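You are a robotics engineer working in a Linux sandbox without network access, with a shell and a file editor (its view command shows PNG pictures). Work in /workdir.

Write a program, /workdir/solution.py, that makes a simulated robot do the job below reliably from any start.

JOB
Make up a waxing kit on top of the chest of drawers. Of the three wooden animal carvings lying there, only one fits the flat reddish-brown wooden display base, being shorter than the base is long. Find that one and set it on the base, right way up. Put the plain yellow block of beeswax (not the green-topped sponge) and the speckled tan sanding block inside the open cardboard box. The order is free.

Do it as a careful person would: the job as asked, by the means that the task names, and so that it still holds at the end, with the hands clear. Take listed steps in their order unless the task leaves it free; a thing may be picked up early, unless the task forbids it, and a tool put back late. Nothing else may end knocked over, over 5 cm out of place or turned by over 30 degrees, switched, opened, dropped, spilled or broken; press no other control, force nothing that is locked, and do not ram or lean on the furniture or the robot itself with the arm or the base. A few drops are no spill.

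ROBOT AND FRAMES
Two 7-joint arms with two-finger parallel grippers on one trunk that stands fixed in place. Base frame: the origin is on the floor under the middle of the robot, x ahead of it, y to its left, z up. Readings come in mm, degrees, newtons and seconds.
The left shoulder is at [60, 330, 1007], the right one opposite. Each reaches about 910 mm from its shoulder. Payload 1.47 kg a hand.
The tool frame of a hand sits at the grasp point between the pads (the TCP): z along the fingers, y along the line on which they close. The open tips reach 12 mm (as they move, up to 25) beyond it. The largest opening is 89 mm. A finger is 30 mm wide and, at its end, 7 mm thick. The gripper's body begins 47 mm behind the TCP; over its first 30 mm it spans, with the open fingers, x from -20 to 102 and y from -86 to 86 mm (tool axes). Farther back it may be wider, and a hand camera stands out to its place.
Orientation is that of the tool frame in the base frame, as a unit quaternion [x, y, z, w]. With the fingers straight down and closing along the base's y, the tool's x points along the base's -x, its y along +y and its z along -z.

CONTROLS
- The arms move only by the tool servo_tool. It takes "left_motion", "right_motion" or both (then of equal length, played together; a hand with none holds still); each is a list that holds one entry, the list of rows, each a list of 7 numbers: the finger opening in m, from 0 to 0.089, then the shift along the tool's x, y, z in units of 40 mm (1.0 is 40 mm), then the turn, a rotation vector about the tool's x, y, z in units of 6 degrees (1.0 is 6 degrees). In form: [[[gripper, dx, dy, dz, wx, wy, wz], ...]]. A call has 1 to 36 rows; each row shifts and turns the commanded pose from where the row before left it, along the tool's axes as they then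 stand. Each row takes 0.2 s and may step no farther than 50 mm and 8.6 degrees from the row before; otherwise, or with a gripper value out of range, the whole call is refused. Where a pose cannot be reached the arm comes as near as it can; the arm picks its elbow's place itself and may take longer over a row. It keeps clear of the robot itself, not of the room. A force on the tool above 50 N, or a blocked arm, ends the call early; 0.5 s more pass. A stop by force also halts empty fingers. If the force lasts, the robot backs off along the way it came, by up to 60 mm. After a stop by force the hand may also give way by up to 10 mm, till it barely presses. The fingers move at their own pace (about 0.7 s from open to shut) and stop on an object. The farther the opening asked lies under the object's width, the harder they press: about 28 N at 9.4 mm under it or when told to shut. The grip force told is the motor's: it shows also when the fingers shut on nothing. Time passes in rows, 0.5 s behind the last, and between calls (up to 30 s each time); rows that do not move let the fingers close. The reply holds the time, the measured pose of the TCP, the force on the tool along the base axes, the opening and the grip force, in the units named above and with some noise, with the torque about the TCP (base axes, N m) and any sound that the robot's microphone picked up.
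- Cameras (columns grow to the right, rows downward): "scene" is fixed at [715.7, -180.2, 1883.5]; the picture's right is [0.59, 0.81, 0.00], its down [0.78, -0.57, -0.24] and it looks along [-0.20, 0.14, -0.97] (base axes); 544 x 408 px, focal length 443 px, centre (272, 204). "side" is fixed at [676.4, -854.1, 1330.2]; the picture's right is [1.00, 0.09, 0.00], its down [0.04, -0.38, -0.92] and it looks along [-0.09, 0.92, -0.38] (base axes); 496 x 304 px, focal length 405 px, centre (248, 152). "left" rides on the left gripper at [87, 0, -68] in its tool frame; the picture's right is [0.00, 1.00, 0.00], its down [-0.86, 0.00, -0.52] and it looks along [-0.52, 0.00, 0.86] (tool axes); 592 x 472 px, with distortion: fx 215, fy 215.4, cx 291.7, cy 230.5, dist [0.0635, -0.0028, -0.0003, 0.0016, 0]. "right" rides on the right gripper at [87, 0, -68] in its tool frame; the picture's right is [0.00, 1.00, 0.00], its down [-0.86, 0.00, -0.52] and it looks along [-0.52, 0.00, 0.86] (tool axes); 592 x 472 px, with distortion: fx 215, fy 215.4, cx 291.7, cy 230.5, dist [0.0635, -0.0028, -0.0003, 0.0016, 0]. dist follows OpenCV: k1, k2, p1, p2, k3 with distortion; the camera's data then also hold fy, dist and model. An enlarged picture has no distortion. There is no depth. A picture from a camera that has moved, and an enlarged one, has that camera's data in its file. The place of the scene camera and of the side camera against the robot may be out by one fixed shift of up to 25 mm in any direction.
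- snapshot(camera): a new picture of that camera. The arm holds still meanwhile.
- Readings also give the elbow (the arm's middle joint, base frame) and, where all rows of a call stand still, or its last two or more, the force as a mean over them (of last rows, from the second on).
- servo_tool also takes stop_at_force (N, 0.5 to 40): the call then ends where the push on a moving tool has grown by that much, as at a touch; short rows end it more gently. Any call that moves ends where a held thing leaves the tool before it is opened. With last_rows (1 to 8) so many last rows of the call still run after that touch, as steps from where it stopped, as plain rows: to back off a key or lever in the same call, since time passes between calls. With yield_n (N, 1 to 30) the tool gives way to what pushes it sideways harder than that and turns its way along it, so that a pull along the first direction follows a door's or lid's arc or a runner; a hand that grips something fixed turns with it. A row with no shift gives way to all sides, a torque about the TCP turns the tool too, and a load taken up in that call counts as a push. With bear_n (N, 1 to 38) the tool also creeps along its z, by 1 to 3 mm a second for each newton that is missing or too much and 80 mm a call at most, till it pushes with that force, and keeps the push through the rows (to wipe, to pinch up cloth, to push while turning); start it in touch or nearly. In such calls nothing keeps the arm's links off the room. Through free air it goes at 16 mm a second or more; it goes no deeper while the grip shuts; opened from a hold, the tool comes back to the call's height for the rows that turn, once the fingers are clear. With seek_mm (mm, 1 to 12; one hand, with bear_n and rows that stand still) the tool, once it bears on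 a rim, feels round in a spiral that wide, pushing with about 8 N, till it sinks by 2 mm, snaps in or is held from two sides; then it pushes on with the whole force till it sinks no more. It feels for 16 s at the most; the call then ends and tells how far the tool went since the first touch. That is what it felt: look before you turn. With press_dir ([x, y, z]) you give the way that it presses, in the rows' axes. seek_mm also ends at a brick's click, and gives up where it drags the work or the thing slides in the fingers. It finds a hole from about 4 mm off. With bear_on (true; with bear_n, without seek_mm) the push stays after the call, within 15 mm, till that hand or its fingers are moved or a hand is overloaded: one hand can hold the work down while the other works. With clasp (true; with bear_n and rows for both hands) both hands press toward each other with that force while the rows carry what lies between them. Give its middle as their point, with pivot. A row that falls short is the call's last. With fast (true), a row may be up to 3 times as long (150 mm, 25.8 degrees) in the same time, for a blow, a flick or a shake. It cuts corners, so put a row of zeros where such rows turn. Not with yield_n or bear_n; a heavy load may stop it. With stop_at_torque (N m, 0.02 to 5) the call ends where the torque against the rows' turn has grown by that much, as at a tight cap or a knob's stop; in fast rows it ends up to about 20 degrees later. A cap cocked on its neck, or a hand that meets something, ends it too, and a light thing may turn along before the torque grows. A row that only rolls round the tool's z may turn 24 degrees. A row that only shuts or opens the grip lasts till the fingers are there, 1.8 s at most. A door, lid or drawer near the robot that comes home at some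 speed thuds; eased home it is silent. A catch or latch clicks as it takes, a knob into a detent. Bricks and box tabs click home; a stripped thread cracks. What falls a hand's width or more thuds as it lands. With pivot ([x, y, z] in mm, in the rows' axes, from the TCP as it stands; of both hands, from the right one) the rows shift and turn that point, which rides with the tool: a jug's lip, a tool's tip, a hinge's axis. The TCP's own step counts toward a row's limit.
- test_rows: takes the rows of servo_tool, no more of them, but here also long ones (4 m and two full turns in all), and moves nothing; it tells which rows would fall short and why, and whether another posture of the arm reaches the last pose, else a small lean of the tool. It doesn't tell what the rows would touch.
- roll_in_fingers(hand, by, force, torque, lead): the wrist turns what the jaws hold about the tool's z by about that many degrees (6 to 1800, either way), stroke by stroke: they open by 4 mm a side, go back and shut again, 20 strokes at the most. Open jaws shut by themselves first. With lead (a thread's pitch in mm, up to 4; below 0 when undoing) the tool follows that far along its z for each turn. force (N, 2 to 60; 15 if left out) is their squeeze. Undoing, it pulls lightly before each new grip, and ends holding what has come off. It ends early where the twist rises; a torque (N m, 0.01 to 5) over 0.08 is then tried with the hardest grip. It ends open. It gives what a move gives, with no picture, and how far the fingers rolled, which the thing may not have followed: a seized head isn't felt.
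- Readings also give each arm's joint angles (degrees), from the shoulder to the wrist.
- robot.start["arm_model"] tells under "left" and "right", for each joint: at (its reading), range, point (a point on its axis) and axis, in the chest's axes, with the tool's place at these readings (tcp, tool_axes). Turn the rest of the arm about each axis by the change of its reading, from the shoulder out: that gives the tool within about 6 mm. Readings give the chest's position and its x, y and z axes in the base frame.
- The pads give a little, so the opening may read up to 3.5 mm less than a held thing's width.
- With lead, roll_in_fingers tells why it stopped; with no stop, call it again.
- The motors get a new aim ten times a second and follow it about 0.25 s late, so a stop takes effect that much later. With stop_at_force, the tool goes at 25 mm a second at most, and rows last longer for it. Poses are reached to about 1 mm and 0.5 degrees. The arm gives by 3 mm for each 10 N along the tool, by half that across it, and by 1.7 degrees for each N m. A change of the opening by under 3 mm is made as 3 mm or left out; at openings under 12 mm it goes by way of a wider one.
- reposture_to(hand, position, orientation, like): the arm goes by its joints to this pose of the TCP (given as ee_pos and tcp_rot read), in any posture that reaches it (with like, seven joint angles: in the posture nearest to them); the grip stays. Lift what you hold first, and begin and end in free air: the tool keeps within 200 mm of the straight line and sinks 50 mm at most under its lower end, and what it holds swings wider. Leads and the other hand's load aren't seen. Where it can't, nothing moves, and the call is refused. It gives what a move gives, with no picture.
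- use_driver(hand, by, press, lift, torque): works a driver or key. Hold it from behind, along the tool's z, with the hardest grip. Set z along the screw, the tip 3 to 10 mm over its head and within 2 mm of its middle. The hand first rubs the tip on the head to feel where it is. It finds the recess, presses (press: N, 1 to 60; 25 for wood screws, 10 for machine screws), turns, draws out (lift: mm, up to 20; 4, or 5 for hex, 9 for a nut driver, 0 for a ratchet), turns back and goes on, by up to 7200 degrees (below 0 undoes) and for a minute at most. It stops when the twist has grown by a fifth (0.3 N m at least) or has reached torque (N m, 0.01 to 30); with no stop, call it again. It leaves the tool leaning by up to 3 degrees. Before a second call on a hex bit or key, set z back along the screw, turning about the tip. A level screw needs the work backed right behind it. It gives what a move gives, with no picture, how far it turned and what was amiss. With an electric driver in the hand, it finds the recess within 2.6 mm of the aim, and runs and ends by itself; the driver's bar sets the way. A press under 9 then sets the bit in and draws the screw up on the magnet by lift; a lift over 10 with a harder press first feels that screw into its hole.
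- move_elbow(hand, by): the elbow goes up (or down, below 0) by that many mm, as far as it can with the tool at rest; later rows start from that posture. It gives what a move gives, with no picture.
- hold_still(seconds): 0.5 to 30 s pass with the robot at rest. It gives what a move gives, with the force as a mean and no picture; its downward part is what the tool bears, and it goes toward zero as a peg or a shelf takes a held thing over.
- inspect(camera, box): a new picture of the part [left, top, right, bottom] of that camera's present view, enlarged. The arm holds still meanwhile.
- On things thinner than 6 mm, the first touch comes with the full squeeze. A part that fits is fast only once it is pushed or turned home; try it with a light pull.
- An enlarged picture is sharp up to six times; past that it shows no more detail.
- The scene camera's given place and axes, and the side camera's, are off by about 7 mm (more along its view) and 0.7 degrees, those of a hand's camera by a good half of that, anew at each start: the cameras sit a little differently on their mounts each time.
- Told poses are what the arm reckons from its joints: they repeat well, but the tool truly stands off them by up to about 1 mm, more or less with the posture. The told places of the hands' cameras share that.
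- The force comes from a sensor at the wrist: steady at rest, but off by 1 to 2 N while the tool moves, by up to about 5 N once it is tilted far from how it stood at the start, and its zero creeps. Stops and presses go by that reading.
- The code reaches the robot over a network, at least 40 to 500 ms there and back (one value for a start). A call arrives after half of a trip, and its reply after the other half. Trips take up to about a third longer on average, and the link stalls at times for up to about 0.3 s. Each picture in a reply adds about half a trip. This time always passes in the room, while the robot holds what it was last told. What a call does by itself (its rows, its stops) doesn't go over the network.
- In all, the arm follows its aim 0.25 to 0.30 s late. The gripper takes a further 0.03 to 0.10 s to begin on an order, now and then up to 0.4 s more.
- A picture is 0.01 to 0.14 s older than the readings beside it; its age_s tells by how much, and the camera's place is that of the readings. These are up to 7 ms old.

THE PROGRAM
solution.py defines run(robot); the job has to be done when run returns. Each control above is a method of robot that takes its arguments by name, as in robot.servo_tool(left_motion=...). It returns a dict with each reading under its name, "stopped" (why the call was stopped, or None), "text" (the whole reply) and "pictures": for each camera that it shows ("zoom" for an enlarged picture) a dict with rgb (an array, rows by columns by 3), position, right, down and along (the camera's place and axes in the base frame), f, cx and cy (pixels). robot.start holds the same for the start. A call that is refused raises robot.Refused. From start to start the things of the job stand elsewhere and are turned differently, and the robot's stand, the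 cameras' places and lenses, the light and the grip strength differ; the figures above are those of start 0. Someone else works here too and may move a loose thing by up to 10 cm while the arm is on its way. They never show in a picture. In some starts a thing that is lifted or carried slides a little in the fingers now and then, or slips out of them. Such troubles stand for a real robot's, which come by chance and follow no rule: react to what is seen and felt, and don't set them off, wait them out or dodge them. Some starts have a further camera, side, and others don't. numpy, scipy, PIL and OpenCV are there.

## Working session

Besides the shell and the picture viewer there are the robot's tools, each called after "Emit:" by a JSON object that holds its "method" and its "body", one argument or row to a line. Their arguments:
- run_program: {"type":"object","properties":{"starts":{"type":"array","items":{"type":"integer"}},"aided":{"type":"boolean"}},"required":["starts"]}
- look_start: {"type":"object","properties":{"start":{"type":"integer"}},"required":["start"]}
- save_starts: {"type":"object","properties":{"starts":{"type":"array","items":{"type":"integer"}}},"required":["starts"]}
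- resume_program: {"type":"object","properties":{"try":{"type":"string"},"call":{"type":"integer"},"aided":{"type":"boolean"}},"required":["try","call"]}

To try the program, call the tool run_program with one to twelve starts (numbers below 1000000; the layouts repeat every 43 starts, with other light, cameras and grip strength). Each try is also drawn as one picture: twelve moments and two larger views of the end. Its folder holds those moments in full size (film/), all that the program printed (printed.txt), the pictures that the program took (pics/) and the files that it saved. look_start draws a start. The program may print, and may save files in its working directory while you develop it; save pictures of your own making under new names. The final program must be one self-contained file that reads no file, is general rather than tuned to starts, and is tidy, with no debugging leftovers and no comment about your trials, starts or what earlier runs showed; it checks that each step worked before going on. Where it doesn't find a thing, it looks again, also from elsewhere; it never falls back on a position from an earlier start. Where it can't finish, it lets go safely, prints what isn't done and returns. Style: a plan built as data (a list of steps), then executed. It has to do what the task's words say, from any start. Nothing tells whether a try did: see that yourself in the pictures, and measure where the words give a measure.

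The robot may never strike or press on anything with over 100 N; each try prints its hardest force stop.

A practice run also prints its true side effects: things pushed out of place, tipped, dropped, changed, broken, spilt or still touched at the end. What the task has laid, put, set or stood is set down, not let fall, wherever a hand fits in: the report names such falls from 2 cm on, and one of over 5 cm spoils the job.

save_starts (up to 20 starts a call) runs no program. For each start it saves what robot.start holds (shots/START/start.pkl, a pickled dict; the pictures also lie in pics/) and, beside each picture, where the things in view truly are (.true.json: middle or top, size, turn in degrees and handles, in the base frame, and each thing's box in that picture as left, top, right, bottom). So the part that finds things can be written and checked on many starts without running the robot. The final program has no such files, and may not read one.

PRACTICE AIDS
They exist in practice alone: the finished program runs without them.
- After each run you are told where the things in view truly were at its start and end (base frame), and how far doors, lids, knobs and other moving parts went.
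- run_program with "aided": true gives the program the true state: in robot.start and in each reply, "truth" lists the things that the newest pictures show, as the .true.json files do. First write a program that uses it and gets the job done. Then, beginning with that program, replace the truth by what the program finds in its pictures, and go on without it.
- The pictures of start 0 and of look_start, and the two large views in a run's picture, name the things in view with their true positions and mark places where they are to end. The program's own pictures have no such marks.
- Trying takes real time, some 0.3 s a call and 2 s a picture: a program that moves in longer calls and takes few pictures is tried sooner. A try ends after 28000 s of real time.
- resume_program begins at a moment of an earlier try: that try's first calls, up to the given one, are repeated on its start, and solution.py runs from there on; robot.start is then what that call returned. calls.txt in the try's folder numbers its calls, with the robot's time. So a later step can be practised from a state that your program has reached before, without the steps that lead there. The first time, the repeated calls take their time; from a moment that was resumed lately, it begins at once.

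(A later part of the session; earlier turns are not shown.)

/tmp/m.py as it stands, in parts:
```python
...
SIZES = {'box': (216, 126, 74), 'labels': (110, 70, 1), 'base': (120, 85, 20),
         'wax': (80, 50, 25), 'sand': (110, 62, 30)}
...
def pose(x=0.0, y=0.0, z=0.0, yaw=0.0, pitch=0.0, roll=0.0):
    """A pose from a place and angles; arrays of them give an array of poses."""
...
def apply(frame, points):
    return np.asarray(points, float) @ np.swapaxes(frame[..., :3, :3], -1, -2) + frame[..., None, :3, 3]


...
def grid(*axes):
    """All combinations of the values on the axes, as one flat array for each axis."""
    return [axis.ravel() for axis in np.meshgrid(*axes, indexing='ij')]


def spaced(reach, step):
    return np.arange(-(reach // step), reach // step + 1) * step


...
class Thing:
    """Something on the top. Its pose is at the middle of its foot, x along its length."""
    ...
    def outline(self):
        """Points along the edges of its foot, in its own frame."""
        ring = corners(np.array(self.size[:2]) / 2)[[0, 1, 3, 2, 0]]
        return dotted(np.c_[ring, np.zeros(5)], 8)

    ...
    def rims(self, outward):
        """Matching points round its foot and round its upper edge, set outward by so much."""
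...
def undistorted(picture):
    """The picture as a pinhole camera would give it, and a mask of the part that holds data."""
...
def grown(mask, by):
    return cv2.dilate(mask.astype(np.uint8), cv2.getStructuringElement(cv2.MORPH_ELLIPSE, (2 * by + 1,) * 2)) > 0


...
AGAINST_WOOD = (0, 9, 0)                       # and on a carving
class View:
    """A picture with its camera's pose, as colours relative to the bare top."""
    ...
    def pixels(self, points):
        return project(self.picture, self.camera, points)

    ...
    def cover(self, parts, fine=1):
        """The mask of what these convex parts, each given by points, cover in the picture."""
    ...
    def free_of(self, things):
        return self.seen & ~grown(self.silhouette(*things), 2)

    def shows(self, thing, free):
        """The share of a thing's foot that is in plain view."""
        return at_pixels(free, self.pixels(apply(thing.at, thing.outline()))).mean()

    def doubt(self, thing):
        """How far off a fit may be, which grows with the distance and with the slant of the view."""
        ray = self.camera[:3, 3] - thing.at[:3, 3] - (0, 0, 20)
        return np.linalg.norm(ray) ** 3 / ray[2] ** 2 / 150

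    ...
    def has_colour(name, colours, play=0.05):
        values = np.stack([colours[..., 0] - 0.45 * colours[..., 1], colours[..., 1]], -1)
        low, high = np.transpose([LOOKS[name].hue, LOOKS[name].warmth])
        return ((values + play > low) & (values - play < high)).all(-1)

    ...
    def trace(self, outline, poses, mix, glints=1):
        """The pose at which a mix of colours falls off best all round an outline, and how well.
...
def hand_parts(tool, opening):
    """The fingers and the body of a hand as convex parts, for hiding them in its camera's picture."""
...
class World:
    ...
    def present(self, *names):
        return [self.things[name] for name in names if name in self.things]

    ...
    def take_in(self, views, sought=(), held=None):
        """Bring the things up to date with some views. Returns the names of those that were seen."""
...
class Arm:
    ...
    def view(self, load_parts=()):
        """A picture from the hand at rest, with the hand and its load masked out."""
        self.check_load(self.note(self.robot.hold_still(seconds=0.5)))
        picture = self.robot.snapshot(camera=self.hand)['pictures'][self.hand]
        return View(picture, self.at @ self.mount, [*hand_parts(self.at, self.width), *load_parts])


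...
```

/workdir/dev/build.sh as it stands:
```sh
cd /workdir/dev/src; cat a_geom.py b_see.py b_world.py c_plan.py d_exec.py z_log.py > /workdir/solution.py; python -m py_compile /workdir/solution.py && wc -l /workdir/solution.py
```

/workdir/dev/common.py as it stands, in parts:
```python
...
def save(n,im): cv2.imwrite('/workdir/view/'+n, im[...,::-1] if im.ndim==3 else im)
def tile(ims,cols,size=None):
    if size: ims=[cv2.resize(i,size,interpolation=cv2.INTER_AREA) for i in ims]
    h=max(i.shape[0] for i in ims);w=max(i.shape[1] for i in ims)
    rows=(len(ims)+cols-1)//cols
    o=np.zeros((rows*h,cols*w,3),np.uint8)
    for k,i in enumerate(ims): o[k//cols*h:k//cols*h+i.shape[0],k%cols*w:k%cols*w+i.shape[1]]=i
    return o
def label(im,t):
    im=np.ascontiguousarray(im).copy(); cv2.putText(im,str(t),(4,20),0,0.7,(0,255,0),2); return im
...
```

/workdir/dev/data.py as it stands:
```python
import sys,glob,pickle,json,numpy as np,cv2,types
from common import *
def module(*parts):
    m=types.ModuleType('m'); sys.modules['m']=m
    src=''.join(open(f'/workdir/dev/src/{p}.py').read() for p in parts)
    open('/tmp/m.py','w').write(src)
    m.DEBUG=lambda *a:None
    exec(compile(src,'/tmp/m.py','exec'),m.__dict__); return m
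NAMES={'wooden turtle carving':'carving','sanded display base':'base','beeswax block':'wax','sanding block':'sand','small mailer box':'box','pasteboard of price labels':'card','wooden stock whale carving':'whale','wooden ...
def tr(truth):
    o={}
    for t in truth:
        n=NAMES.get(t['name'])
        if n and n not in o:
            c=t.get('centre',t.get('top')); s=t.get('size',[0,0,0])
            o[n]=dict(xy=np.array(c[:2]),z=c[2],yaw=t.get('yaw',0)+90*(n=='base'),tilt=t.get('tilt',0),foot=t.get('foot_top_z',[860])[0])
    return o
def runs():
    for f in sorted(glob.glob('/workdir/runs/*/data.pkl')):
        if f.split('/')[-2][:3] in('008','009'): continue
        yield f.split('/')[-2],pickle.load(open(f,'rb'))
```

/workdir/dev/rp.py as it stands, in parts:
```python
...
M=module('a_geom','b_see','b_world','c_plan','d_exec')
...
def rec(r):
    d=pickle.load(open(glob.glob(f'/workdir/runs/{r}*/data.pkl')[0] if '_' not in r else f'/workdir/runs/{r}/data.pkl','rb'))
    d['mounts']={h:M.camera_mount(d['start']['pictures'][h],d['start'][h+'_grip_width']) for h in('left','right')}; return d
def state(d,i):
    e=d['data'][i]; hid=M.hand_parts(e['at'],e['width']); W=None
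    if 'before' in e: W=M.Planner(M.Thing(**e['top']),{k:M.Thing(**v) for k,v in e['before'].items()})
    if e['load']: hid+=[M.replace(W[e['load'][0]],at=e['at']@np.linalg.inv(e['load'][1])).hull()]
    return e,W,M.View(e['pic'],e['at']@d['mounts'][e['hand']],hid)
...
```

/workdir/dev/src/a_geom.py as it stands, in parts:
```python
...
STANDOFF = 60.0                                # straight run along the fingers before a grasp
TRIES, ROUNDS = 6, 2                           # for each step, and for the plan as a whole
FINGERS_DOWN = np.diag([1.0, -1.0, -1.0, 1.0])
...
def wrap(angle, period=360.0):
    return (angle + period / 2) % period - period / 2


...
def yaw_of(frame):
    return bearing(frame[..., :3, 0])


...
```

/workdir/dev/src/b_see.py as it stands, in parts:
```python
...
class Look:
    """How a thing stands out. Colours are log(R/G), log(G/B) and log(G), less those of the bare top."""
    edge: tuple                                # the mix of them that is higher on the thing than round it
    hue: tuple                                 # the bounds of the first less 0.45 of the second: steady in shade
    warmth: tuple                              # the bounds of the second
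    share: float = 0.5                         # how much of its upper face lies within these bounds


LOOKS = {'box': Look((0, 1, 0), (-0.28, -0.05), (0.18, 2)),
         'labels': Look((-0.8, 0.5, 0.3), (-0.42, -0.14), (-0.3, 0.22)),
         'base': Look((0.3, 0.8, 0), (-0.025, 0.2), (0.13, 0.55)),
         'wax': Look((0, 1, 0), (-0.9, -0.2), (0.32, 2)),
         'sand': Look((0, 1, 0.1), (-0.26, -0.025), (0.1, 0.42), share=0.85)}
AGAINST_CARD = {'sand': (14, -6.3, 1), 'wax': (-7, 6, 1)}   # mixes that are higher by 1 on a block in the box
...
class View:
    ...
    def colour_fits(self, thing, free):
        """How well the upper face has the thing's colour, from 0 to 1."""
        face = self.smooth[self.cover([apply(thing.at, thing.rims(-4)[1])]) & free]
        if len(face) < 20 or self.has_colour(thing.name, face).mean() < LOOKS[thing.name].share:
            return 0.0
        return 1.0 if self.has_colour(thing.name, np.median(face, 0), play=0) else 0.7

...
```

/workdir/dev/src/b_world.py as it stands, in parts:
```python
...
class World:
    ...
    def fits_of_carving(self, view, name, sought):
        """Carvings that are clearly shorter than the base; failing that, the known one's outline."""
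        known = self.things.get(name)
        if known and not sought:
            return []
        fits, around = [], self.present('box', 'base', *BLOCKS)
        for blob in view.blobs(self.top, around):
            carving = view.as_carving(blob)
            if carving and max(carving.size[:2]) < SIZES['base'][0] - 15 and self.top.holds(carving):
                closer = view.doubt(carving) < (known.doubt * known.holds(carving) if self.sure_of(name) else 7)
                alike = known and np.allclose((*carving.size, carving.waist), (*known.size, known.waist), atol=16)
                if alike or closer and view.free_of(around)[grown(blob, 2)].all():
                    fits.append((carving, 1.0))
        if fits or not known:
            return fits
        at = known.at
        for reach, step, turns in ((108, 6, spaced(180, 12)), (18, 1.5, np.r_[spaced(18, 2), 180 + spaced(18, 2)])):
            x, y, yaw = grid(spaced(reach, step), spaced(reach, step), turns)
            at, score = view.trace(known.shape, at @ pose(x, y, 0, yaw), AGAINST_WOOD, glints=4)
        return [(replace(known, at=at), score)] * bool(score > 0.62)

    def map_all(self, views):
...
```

```bash
cd /workdir/dev; python - <<'E'
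def edit(p,*pairs):
    s=open('src/'+p).read()
    for a,b in pairs:
        assert s.count(a)==1,(p,a)
        s=s.replace(a,b)
    open('src/'+p,'w').write(s)
edit('b_world.py',
('''        at = known.at
        for reach, step, turns in ((108, 6, spaced(180, 12)), (18, 1.5, np.r_[spaced(18, 2), 180 + spaced(18, 2)])):
            x, y, yaw = grid(spaced(reach, step), spaced(reach, step), turns)
            at, score = view.trace(known.shape, at @ pose(x, y, 0, yaw), AGAINST_WOOD, glints=4)
        return [(replace(known, at=at), score)] * bool(score > 0.62)
''','''
        def traced(at, reach, step, turns):
            x, y, yaw = grid(spaced(reach, step), spaced(reach, step), turns)
            return view.trace(known.shape, at @ pose(x, y, 0, yaw), AGAINST_WOOD, glints=4)

        for guess, least in ((known.at, 0.54), (traced(known.at, 108, 6, spaced(180, 12))[0], 0.62)):
            at, score = traced(guess, 18, 1.5, np.r_[spaced(18, 2), 180 + spaced(18, 2)])
            if score > least:
                fits.append((replace(known, at=at), score))
        return fits
'''))
E
sh build.sh; python rp.py 023_start1187:10 019_start24:45 020_start36:5 023_start217:10 | grep -v shows; sed -n '/== put the sanding/,/== put the bees/p' ../runs/023_start217/debug.txt | grep -E "view|trouble|loading|lowered" | cut -c1-150
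```

```text
1586 /workdir/solution.py
023_start1187:10 ('carving', 'carving', 'base') {'base', 'carving', 'box'}
019_start24:45 ('base', 'base', 'carving') {'base', 'wax', 'carving', 'box'}
020_start36:5 ('carving',) {'base'}
023_start217:10 ('carving', 'carving', 'base') {'labels', 'base', 'carving'}
  100   view 11 ['box 1.7 -0.2', 'box 1.7 -0.2'] 1.1s {'box': (852, -325, 24)}
  104   view 12 ['wax 0.6 0.2'] 0.1s {'wax': (560, -241, 126)}
  107   view 13 ['sand 1.1 -0.6'] 0.2s {'sand': (667, -211, 86)}
  107 loading [ 756. -325.] 24 9 [('sand', array([ 699., -136.])), ('wax', array([576.,  -9.]))]
  116   view 14 [] 0.2s {'sand': (667, -211, 86)}
  116 trouble the sanding block is not to be seen where it was
  125   view 15 ['box 1.7 -0.2', 'box 1.7 -0.2'] 1.0s {'box': (852, -325, 24)}
  130   view 16 ['wax 0.6 0.3'] 0.1s {'wax': (560, -241, 126)}
  134   view 17 ['sand 1.1 -0.5'] 0.2s {'sand': (667, -212, 87)}
  134 loading [ 756. -325.] 24 9 [('sand', array([ 699., -136.])), ('wax', array([576.,  -9.]))]
  142   view 18 ['sand 0.8 0.3'] 0.1s {'sand': (666, -210, 87)}
  158 lowered [ 1.7  0.6 -0.6]
  166   view 19 ['sand 1.5 -0.2'] 0.2s {'sand': (701, -136, 17)}
  166 loading [ 756. -325.] 24 9 [('wax', array([576.,  -9.]))]
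  176   view 20 ['wax 3.8 -4.2'] 0.1s {'wax': (556, -315, 123)}
  176 trouble the beeswax is not where it was
  184   view 21 ['box 2.3 -0.1', 'box 2.3 -0.1'] 1.1s {'box': (852, -325, 24)}
  190   view 22 ['wax 0.9 0.4'] 0.1s {'wax': (554, -317, 127)}
  194   view 23 ['sand 1.7 0.2'] 0.2s {'sand': (702, -136, 17)}
  194 loading [ 756. -325.] 24 9 [('wax', array([672., -33.]))]
  204   view 24 ['wax 0.3 -0.2'] 0.1s {'wax': (553, -317, 127)}
  212 trouble the beeswax slipped out of the fingers
  223   view 25 ['box 2.1 -0.2', 'box 2.1 -0.2'] 1.1s {'box': (852, -325, 24)}
  228   view 26 ['wax 0.3 0.1'] 0.1s {'wax': (560, -326, 125)}
  231   view 27 ['sand 1.5 0.2'] 0.2s {'sand': (701, -136, 17)}
  231 loading [ 756. -325.] 24 9 [('wax', array([672., -33.]))]
  242   view 28 ['wax 0.8 -0.3'] 0.1s {'wax': (559, -326, 125)}
  251 trouble the beeswax slipped out of the fingers
  261   view 29 ['box 1.9 -0.2', 'box 1.9 -0.2'] 1.1s {'box': (852, -325, 24)}
  266   view 30 ['wax 0.3 0.6'] 0.2s {'wax': (570, -332, 121)}
  270   view 31 ['sand 1.6 0.2'] 0.2s {'sand': (702, -136, 17)}
  270 loading [ 756. -325.] 24 9 [('wax', array([672., -33.]))]
  280   view 32 ['wax 0.4 -0.3'] 0.1s {'wax': (570, -332, 120)}
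  288 trouble the beeswax slipped out of the fingers
  298   view 33 ['box 1.7 -0.2', 'box 1.7 -0.2'] 1.2s {'box': (852, -325, 24)}
  303   view 34 ['wax 1.4 0.9'] 0.1s {'wax': (585, -327, 108)}
  307   view 35 ['sand 1.6 0.3'] 0.2s {'sand': (702, -136, 17)}
  307 loading [ 756. -325.] 24 9 [('wax', array([672., -33.]))]
  316   view 36 ['wax 0.8 0.1'] 0.1s {'wax': (584, -326, 107)}
  334 lowered [-0.9 -1.1  8.9]
  342   view 37 ['wax 1.2 0.1'] 0.2s {'wax': (672, -34, 26)}
  342 loading [ 756. -325.] 24 9 []
  349   view 38 ['box 2.7 -0.6', 'box 2.7 -0.6'] 1.1s {'box': (852, -324, 23)}
  368   view 39 ['box 2.6 0.6', 'box 2.6 0.6'] 1.2s {'box': (755, -326, 24)}
  374   view 40 ['sand 1.7 -0.2'] 0.1s {'sand': (701, -135, 17)}
  382 trouble the sanding block slipped out of the fingers
  496   view 54 ['box 2.0 -0.1', 'box 2.0 -0.1'] 1.1s {'box': (852, -324, 24)}
  500   view 55 ['sand 1.1 0.8'] 0.2s {'sand': (690, -140, 14)}
  500 loading [ 792. -324.] 24 6 []
  506   view 56 ['box 2.7 -0.7', 'box 2.7 -0.7'] 1.1s {'box': (853, -324, 23)}
  523   view 57 ['box 1.6 0.2', 'box 1.6 0.2'] 1.2s {'box': (791, -326, 24)}
  530   view 58 ['sand 1.3 0.2'] 0.1s {'sand': (690, -139, 13)}
  542   view 59 ['box 1.5 0.4', 'box 1.5 0.4'] 0.7s {'box': (789, -328, 24)}
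  554 lowered [0.4 0.7 0.7]
  565   view 60 ['box 2.0 0.2', 'sand 1.0 0.2', 'box 2.0 0.2'] 1.1s {'sand': (753, -343, -16), 'box': (791, -326, 24)}
  568   view 61 ['box 1.8 0.1', 'box 1.8 0.1'] 1.2s {'box': (791, -326, 24)}
  574   view 62 ['box 2.3 -0.3', 'box 2.3 -0.3'] 1.0s {'box': (791, -325, 24)}
  592   view 63 ['box 1.8 0.4', 'box 1.8 0.4'] 1.1s {'box': (851, -325, 23)}
  599   view 64 ['carving 0.5 -2.2', 'base 1.9 -0.2'] 0.8s {'base': (731, 117, 90), 'carving': (732, 118, -88)}
  606   view 65 ['wax 4.6 -2.7', 'box 2.2 0.3', 'sand 3.6 0.3', 'box 2.2 0.3'] 1.1s {'box': (851, -325, 23), 'sand': (817, -343, -17), 'wax': (909, -3
```

View /workdir/runs/022_start572/film.png

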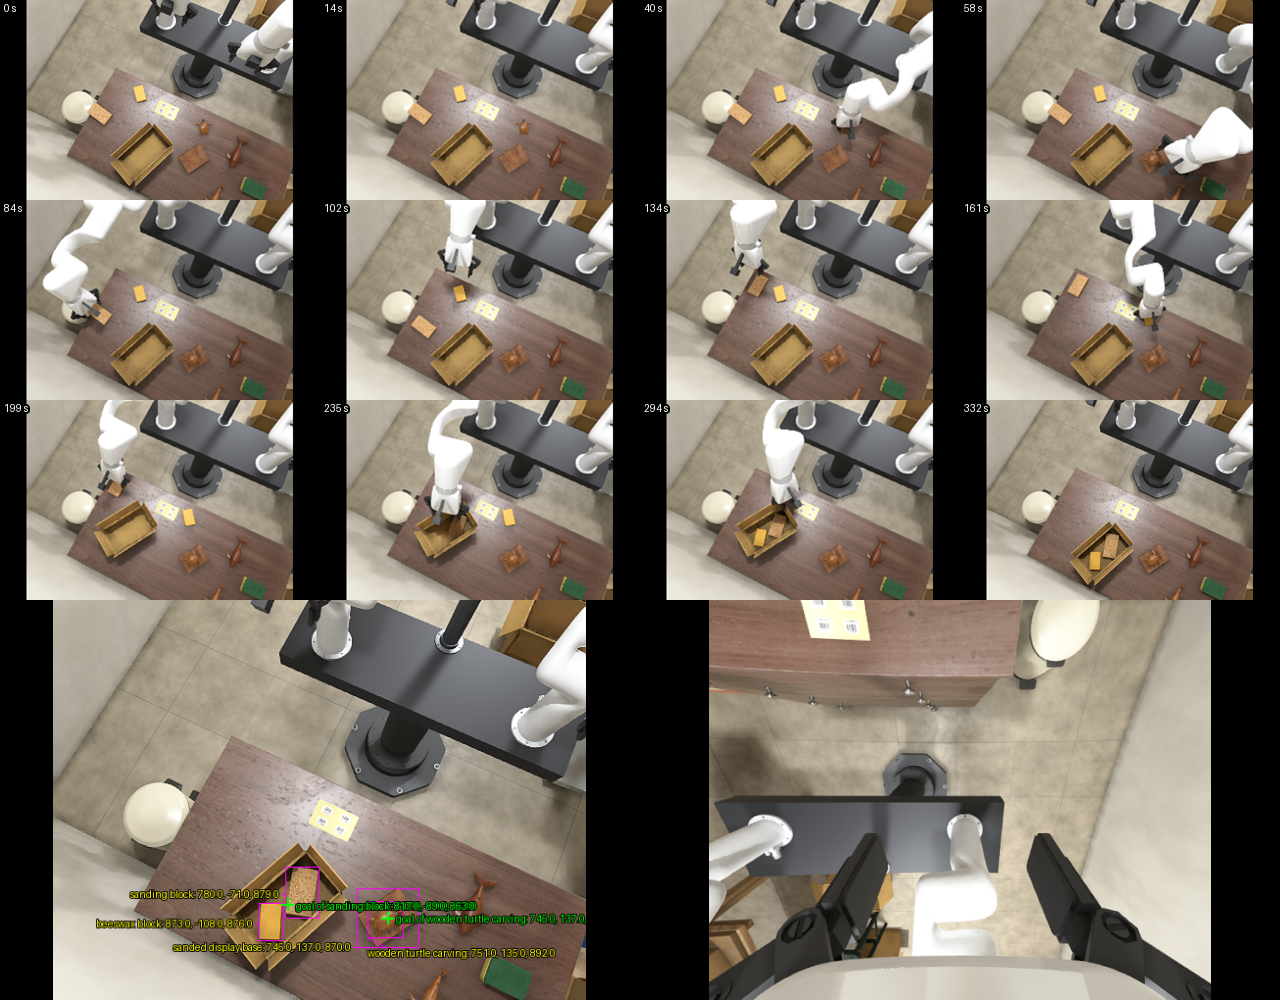

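```bash
cd /workdir/dev; python rp.py 023_start217:14 023_start217:18; python - <<'E'
from rp import *
for i in (14,18):
    e,W,v=state(rec('023_start217'),i); S=W['sand']; free=v.free_of(W.present('box'))
    face=v.smooth[v.cover([M.apply(S.at,S.rims(-4)[1])])&free]
    print(v.has_colour('sand',face).mean(), np.percentile(face[:,1],(5,25,50,95)).round(2), np.percentile(face[:,0]-.45*face[:,1],(5,25,50,95)).round(2))
E
```

```text
023_start217:14 sand shows 1.00 score 0.00 colour 0.0 [-0.17  0.21  0.56] (np.float64(1.3668914751745518), np.float64(0.7467420875110621))
023_start217:14 ('sand',) {'labels'}
023_start217:18 sand shows 1.00 score 0.89 colour 1.0 [-0.09  0.21  0.57] (np.float64(1.4822424193744652), np.float64(0.7563630170495046))
023_start217:18 ('sand',) {'sand', 'labels'}
0.7910287664553877 [0.14 0.18 0.21 0.3 ] [-0.33 -0.3  -0.25 -0.07]
0.9997032347413196 [0.16 0.19 0.21 0.3 ] [-0.28 -0.24 -0.18 -0.07]
```

View /workdir/view/g.png

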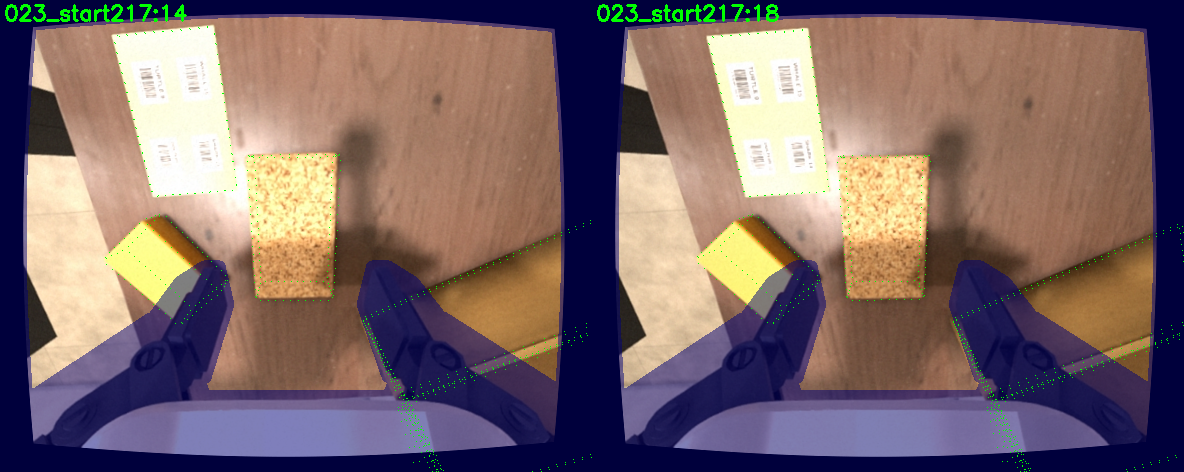

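```bash
cd /workdir/dev; python - <<'E'
def edit(p,*pairs):
    s=open('src/'+p).read()
    for a,b in pairs:
        assert s.count(a)==1,(p,a)
        s=s.replace(a,b)
    open('src/'+p,'w').write(s)
edit('b_see.py',
("""    share: float = 0.5                         # how much of its upper face lies within these bounds
""","""    palest: float = -np.inf                    # the least warmth of its palest tenth: white labels have less
"""),
("(-0.26, -0.025), (0.1, 0.42), share=0.85)}","(-0.31, -0.025), (0.1, 0.42), palest=0.05)}"),
("""        if len(face) < 20 or self.has_colour(thing.name, face).mean() < LOOKS[thing.name].share:
            return 0.0
""","""        if (len(face) < 20 or self.has_colour(thing.name, face).mean() < 0.5
                or np.percentile(face[:, 1], 10) < LOOKS[thing.name].palest):
            return 0.0
"""))
edit('a_geom.py',("TRIES, ROUNDS = 6, 2    ","TRIES, ROUNDS = 10, 2   "))
E
sh build.sh; python t_conf.py | head -12
cat > t_all.py <<'E'
from rp import *
import multiprocessing as mp, os
NAMES = {'wooden turtle carving': 'carving', 'sanded display base': 'base', 'beeswax block': 'wax', 'sanding block': 'sand', 'small mailer box': 'box'}
def one(r):
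    d=rec(r); out=[]; n=0
    for i,e in enumerate(d['data']):
        if 'before' not in e or not e['sought']: continue
        e,W,v=state(d,i); vs=[v]
        if not e['before']: vs=[state(d,k)[2] for k in range(i+1)]
        seen=W.take_in(vs,e['sought'],e['load'] and e['load'][0]); n+=1
        T={NAMES[t['name']]:t for t in e['truth'] or () if t['name'] in NAMES}
        for m in set(e['sought'])|(seen&set(T)):
            if m not in seen: out.append(f'{r}:{i} {m} unseen' + (' (moved %.0f)'%np.linalg.norm(W[m].xy-T[m].get('centre',T[m].get('top'))[:2]) if m in T and m in W.things else ' (no truth)'))
            elif m in T:
                dd=np.linalg.norm(W[m].xy-T[m].get('centre',T[m].get('top'))[:2]); a=M.wrap(M.yaw_of(W[m].at)-T[m]['yaw']-90*(m=='base'),180)
                if dd>9 or abs(a)>10 and len(vs)==1: out.append(f'{r}:{i} {m} off {dd:.0f} {a:.0f}')
    return n,out
rs=sorted(os.path.basename(os.path.dirname(p)) for p in glob.glob('/workdir/runs/0*/data.pkl') if p.split('/')[3]>=sys.argv[1])
N=0
with mp.Pool(2) as p:
    for n,o in p.imap(one,rs):
        N+=n
        for l in o: print(l,flush=True)
print(N,'views')
E
time python t_all.py 019
```

```text
1587 /workdir/solution.py
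747 views
sand 7
  0.47 1 023_start217 53 24 90 2.9
  0.46 2 019_start29 22 27 -1 2.2
  0.30 1 020_start36 32 51 86 2.7
  0.25 1 013_start7 3 42 71 4.7
  0.23 1 020_start36 35 46 -69 2.7
  0.23 2 023_start217 7 47 -1 3.2
  0.22 1 020_start36 31 40 -74 2.7
wax 87
  0.60 2 020_start36 31 42 -6 2.7
  0.59 2 020_start36 32 47 -8 2.7
019_start29:2 sand unseen (no truth)
019_start29:3 sand unseen (no truth)
019_start29:6 sand unseen (no truth)
019_start29:7 sand unseen (no truth)
020_start34:7 carving off 6 18
020_start36:5 carving unseen (moved 70)
021_start42:2 wax unseen (no truth)
021_start42:2 sand unseen (no truth)
021_start42:3 wax unseen (no truth)
021_start42:3 sand unseen (no truth)
021_start42:6 wax unseen (no truth)
021_start42:6 sand unseen (no truth)
021_start42:7 wax unseen (no truth)
021_start42:7 sand unseen (no truth)
023_start1187:36 wax unseen (moved 16)
023_start1187:37 wax unseen (moved 16)
023_start1187:38 wax unseen (moved 16)
023_start1187:46 carving off 9 54
023_start217:51 sand unseen (moved 1)
770 views
real	4m30.788s
user	8m35.190s
sys	0m12.765s
```

```bash
cd /workdir/dev; grep -E "view +(2|3|4|5|6|7|8|9|10|11) |survey" ../runs/021_start42/debug.txt | cut -c1-220;  grep -E "view +(2|3|4|5|6|7|8|9|10|11) |survey" ../runs/019_start29/debug.txt | cut -c1-200; grep -B3 -A6 "view 36" ../runs/023_start1187/debug.txt | cut -c1-160; python rp.py 021_start42:1 021_start42:2 021_start42:3 023_start1187:36 023_start1187:38 023_start217:51
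```

```text
   17   view 2 ['carving 3.2 -1.0', 'base 1.7 0.4', 'box 2.0 -0.2', 'box 2.0 -0.2'] 4.5s {'base': (766, 187, 56), 'box': (793, -40, 22), 'carving': (590, 175, 59)}
   17 survey 3 ['wax', 'sand']
   29   view 3 ['box 1.6 -0.0', 'box 1.6 -0.0'] 1.6s {'box': (793, -41, 22)}
   45   view 6 ['base 3.5 -0.0', 'box 1.6 -0.0', 'box 1.6 -0.0'] 2.8s {}
   45 survey 6 ['wax', 'sand']
   51   view 7 ['box 1.9 -0.0', 'box 1.9 -0.0'] 1.5s {'box': (793, -40, 22)}
   70   view 11 ['base 3.2 -0.1', 'wax 3.7 0.1', 'box 1.9 -0.0', 'sand 4.7 -0.1'] 3.6s {'wax': (559, -265, 12), 'sand': (761, -301, 4)}
   70 survey 10 []
   17   view 2 ['carving 1.4 -0.8', 'base 1.5 -0.1', 'wax 3.9 -0.9', 'box 2.2 0.1', 'box 2.2 0.1'] 5.1s {'wax': (655, -238, 165), 'base': (780, 106, 90), 'box': (833, -114, 48), 'carving': (604, 5, -1
   17 survey 3 ['sand']
   25   view 3 ['box 2.3 0.4', 'box 2.3 0.4'] 1.3s {'box': (833, -113, 48)}
   40   view 6 ['base 2.2 0.0', 'wax 3.9 -0.9', 'box 2.3 0.4', 'box 2.3 0.4'] 3.6s {}
   40 survey 6 ['sand']
   46   view 7 ['box 2.4 0.3', 'box 2.4 0.3'] 1.3s {'box': (833, -113, 48)}
   65   view 11 ['base 2.2 0.1', 'wax 4.4 0.1', 'box 2.4 0.3', 'sand 3.8 -0.5'] 3.8s {'sand': (602, -388, 17)}
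   65 survey 10 []
  326 observe ('box', 'box') {'box', 'sand'}
  330 swing right [ 330. -300. 1230.] [0.7 0.2] None
  332 swing left [ 533.   80. 1085.] [0.2 0.5] None
  333   view 36 [] 0.1s {'wax': (573, 59, 37)}
  333 observe ('wax', 'wax') {'base', 'labels'}
  334 swing left [ 533.   80. 1085.] [0.6 0.3] None
  335   view 37 [] 0.2s {'wax': (573, 59, 37)}
  335 observe ('wax', 'wax') {'base', 'labels'}
  337 swing left [ 521.  165. 1130.] [1.7 0.3] None
  338   view 38 [] 0.2s {'wax': (573, 59, 37)}
021_start42:2 ('wax', 'sand', 'base', 'box', 'carving') {'labels', 'carving', 'box', 'base'}
021_start42:3 box shows 1.00 score 0.82 colour 1.0 [0.02 0.4  0.02] (np.float64(0.4713246567949761), np.float64(0.1544271212179049))
021_start42:3 ('box', 'wax', 'sand') {'box', 'base'}
023_start1187:36 wax shows 1.00 score 0.33 colour 0.7 [-0.18  0.28  0.76] (np.float64(8.353911460626533), np.float64(3.5156022609637847))
023_start1187:36 wax shows 1.00 score 0.33 colour 0.7 [-0.18  0.28  0.76] (np.float64(8.353911460626533), np.float64(3.5156022609637847))
023_start1187:36 ('wax', 'wax') {'labels', 'base'}
023_start1187:38 wax shows 1.00 score 0.00 colour 0.0 [-0.19  0.26  0.8 ] (np.float64(2.0521946515371234), np.float64(2.6207656777138117))
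023_start1187:38 wax shows 1.00 score 0.00 colour 0.0 [-0.19  0.26  0.8 ] (np.float64(2.0521946515371234), np.float64(2.6207656777138117))
023_start1187:38 ('wax', 'wax') {'labels', 'box', 'base'}
023_start217:51 box shows 1.00 score 0.97 colour 1.0 [0.03 0.44 0.  ] (np.float64(0.29973080250892964), np.float64(0.04598922393327084))
023_start217:51 box shows 1.00 score 0.97 colour 1.0 [0.03 0.44 0.  ] (np.float64(0.29973080250892964), np.float64(0.04598922393327084))
023_start217:51 sand shows 0.04 score 0.00 colour 1.0 [-0.14  0.16  0.55] (np.float64(0.0), np.float64(0.0))
023_start217:51 wax shows 0.00 score 0.00 colour 0.0 [nan nan nan] (np.float64(0.0), np.float64(0.0))
023_start217:51 ('box', 'box', 'sand', 'wax') {'box', 'wax'}
numpy/_core/fromnumeric.py:3860: RuntimeWarning: Mean of empty slice.
  return _methods._mean(a, axis=axis, dtype=dtype,
numpy/_core/_methods.py:136: RuntimeWarning: invalid value encountered in divide
  ret = um.true_divide(
```

View /workdir/view/g.png

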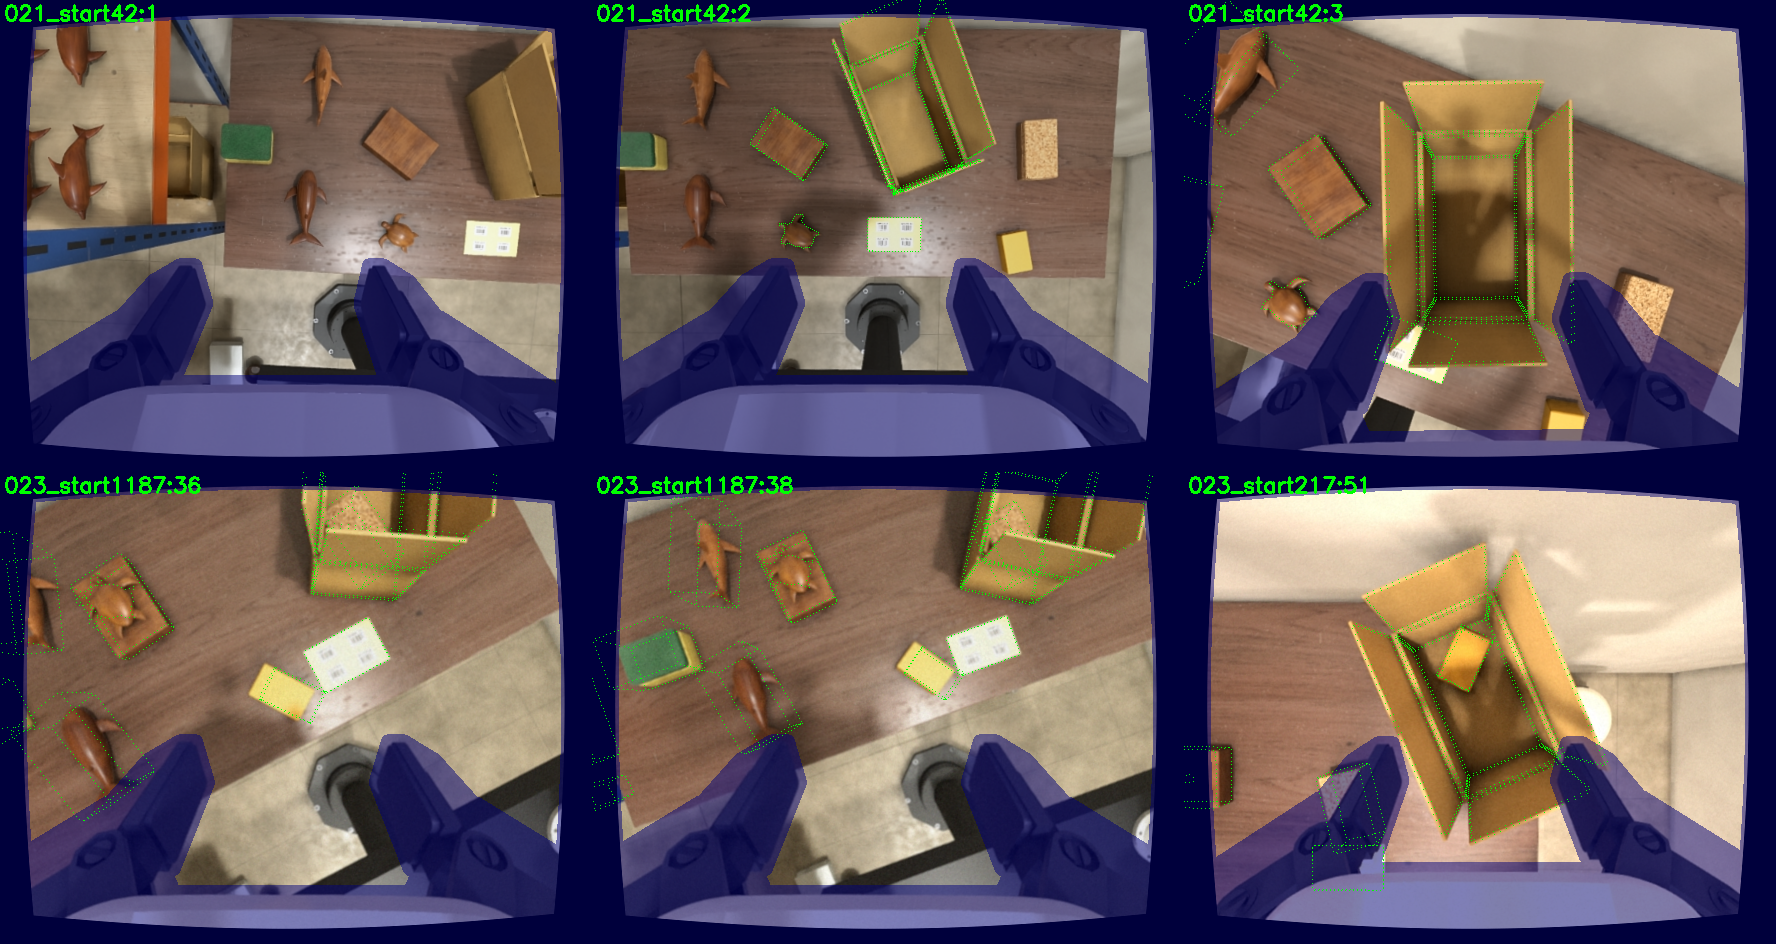

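```bash
cd /workdir/dev; cat > t_top2.py <<'E'
from rp import *
ims=[]
for a in sys.argv[1:]:
    r,i=a.split(':'); d=rec(r); e,_,v=state(d,int(i)); W=state(d,2)[1]
    bare = v.seen & (np.abs(v.smooth[..., 0]) < 0.08) & (np.abs(v.smooth[..., 1]) < 0.11)
    bare = M.grown(~M.grown(~bare, 3), 4)
    im=M.undistorted(e['pic'])[0].astype(np.uint8); im[bare]=im[bare]//2+np.uint8([0,100,0])
    cv2.polylines(im,[v.pixels(M.apply(W.top.at,W.top.outline())).astype(np.int32)],True,(255,0,0),1); ims.append(label(im,a))
save('g.png',tile(ims,3))
E
python t_top2.py 021_start42:0 021_start42:1 021_start42:2 019_start29:0 019_start29:1 019_start29:2
cat > t_col2.py <<'E'
from rp import *
import multiprocessing as mp, os
NAMES = {'sanded display base': 'base', 'beeswax block': 'wax', 'sanding block': 'sand'}
def one(r):
    d=rec(r); out=[]
    for i,e in enumerate(d['data']):
        if not e.get('truth') or e.get('load'): continue
        v=M.View(e['pic'],e['at']@d['mounts'][e['hand']],M.hand_parts(e['at'],e['width']))
        B=[M.Thing(**{a:b for a,b in e['before']['box'].items() if a in M.Thing.__dataclass_fields__})] if 'box' in e.get('before',()) else None
        if not B: continue
        free=v.free_of(B)
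        for t in e['truth']:
            n=NAMES.get(t['name'])
            if not n or abs(t['centre'][2]-860-M.SIZES[n][2]/2)>2.5: continue
            T=M.Thing(n,M.pose(*t['centre'][:2],860,t['yaw']+90*(n=='base')),M.SIZES[n])
            if v.doubt(T)>4.5 or v.shows(T,free)<.8: continue
            if n=='base' and any('turtle carving' in u['name'] and u['centre'][2]>885 for u in e['truth']): n='base+'
            f=v.smooth[v.cover([M.apply(T.at,T.rims(-4)[1])])&free]
            out.append((n,np.median(f[:,0]-.45*f[:,1]),np.median(f[:,1]),np.percentile(f[:,1],10),np.median(f[:,2]),v.has_colour(T.name,f).mean(),r,i))
    return out
rs=sorted(os.path.basename(os.path.dirname(p)) for p in glob.glob('/workdir/runs/0*/data.pkl') if p.split('/')[3]>='012')
with mp.Pool(2) as p: A=[x for o in p.imap(one,rs) for x in o]
for n in('wax','sand','base','base+'):
    B=np.array([a[1:6] for a in A if a[0]==n]); print(n,len(B),'hue warmth w10 bright share',M.LOOKS[n.strip('+')]); print(np.percentile(B,(0,1,5,50,95,99,100),axis=0).round(2))
E
python t_col2.py
```

```text
wax 413 hue warmth w10 bright share Look(edge=(0, 1, 0), hue=(-0.9, -0.2), warmth=(0.32, 2), palest=-inf)
[[-0.51  0.2   0.18  0.06  0.03]
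 [-0.48  0.25  0.21  0.16  0.18]
 [-0.42  0.37  0.29  0.26  0.94]
 [-0.33  0.65  0.51  0.58  1.  ]
 [-0.27  0.92  0.75  0.81  1.  ]
 [-0.25  0.95  0.77  0.87  1.  ]
 [-0.19  0.97  0.83  0.91  1.  ]]
sand 287 hue warmth w10 bright share Look(edge=(0, 1, 0.1), hue=(-0.31, -0.025), warmth=(0.1, 0.42), palest=0.05)
[[-0.34  0.11  0.09 -0.11  0.9 ]
 [-0.26  0.16  0.11 -0.11  1.  ]
 [-0.19  0.17  0.14 -0.08  1.  ]
 [-0.1   0.24  0.19  0.34  1.  ]
 [-0.07  0.31  0.28  0.67  1.  ]
 [-0.04  0.31  0.28  0.71  1.  ]
 [-0.02  0.32  0.28  0.76  1.  ]]
base 281 hue warmth w10 bright share Look(edge=(0.3, 0.8, 0), hue=(-0.025, 0.2), warmth=(0.13, 0.55), palest=-inf)
[[ 0.01  0.18  0.12 -0.07  0.98]
 [ 0.01  0.18  0.12 -0.07  0.98]
 [ 0.02  0.18  0.13 -0.03  0.99]
 [ 0.03  0.23  0.18  0.12  1.  ]
 [ 0.04  0.28  0.23  0.19  1.  ]
 [ 0.05  0.28  0.23  0.21  1.  ]
 [ 0.05  0.28  0.23  0.21  1.  ]]
base+ 221 hue warmth w10 bright share Look(edge=(0.3, 0.8, 0), hue=(-0.025, 0.2), warmth=(0.13, 0.55), palest=-inf)
[[ 0.02  0.17  0.09 -0.12  0.93]
 [ 0.02  0.17  0.1  -0.1   0.95]
 [ 0.02  0.18  0.11 -0.05  0.96]
 [ 0.03  0.22  0.16  0.    0.99]
 [ 0.04  0.25  0.2   0.09  1.  ]
 [ 0.05  0.26  0.21  0.1   1.  ]
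 [ 0.05  0.27  0.21  0.16  1.  ]]
```

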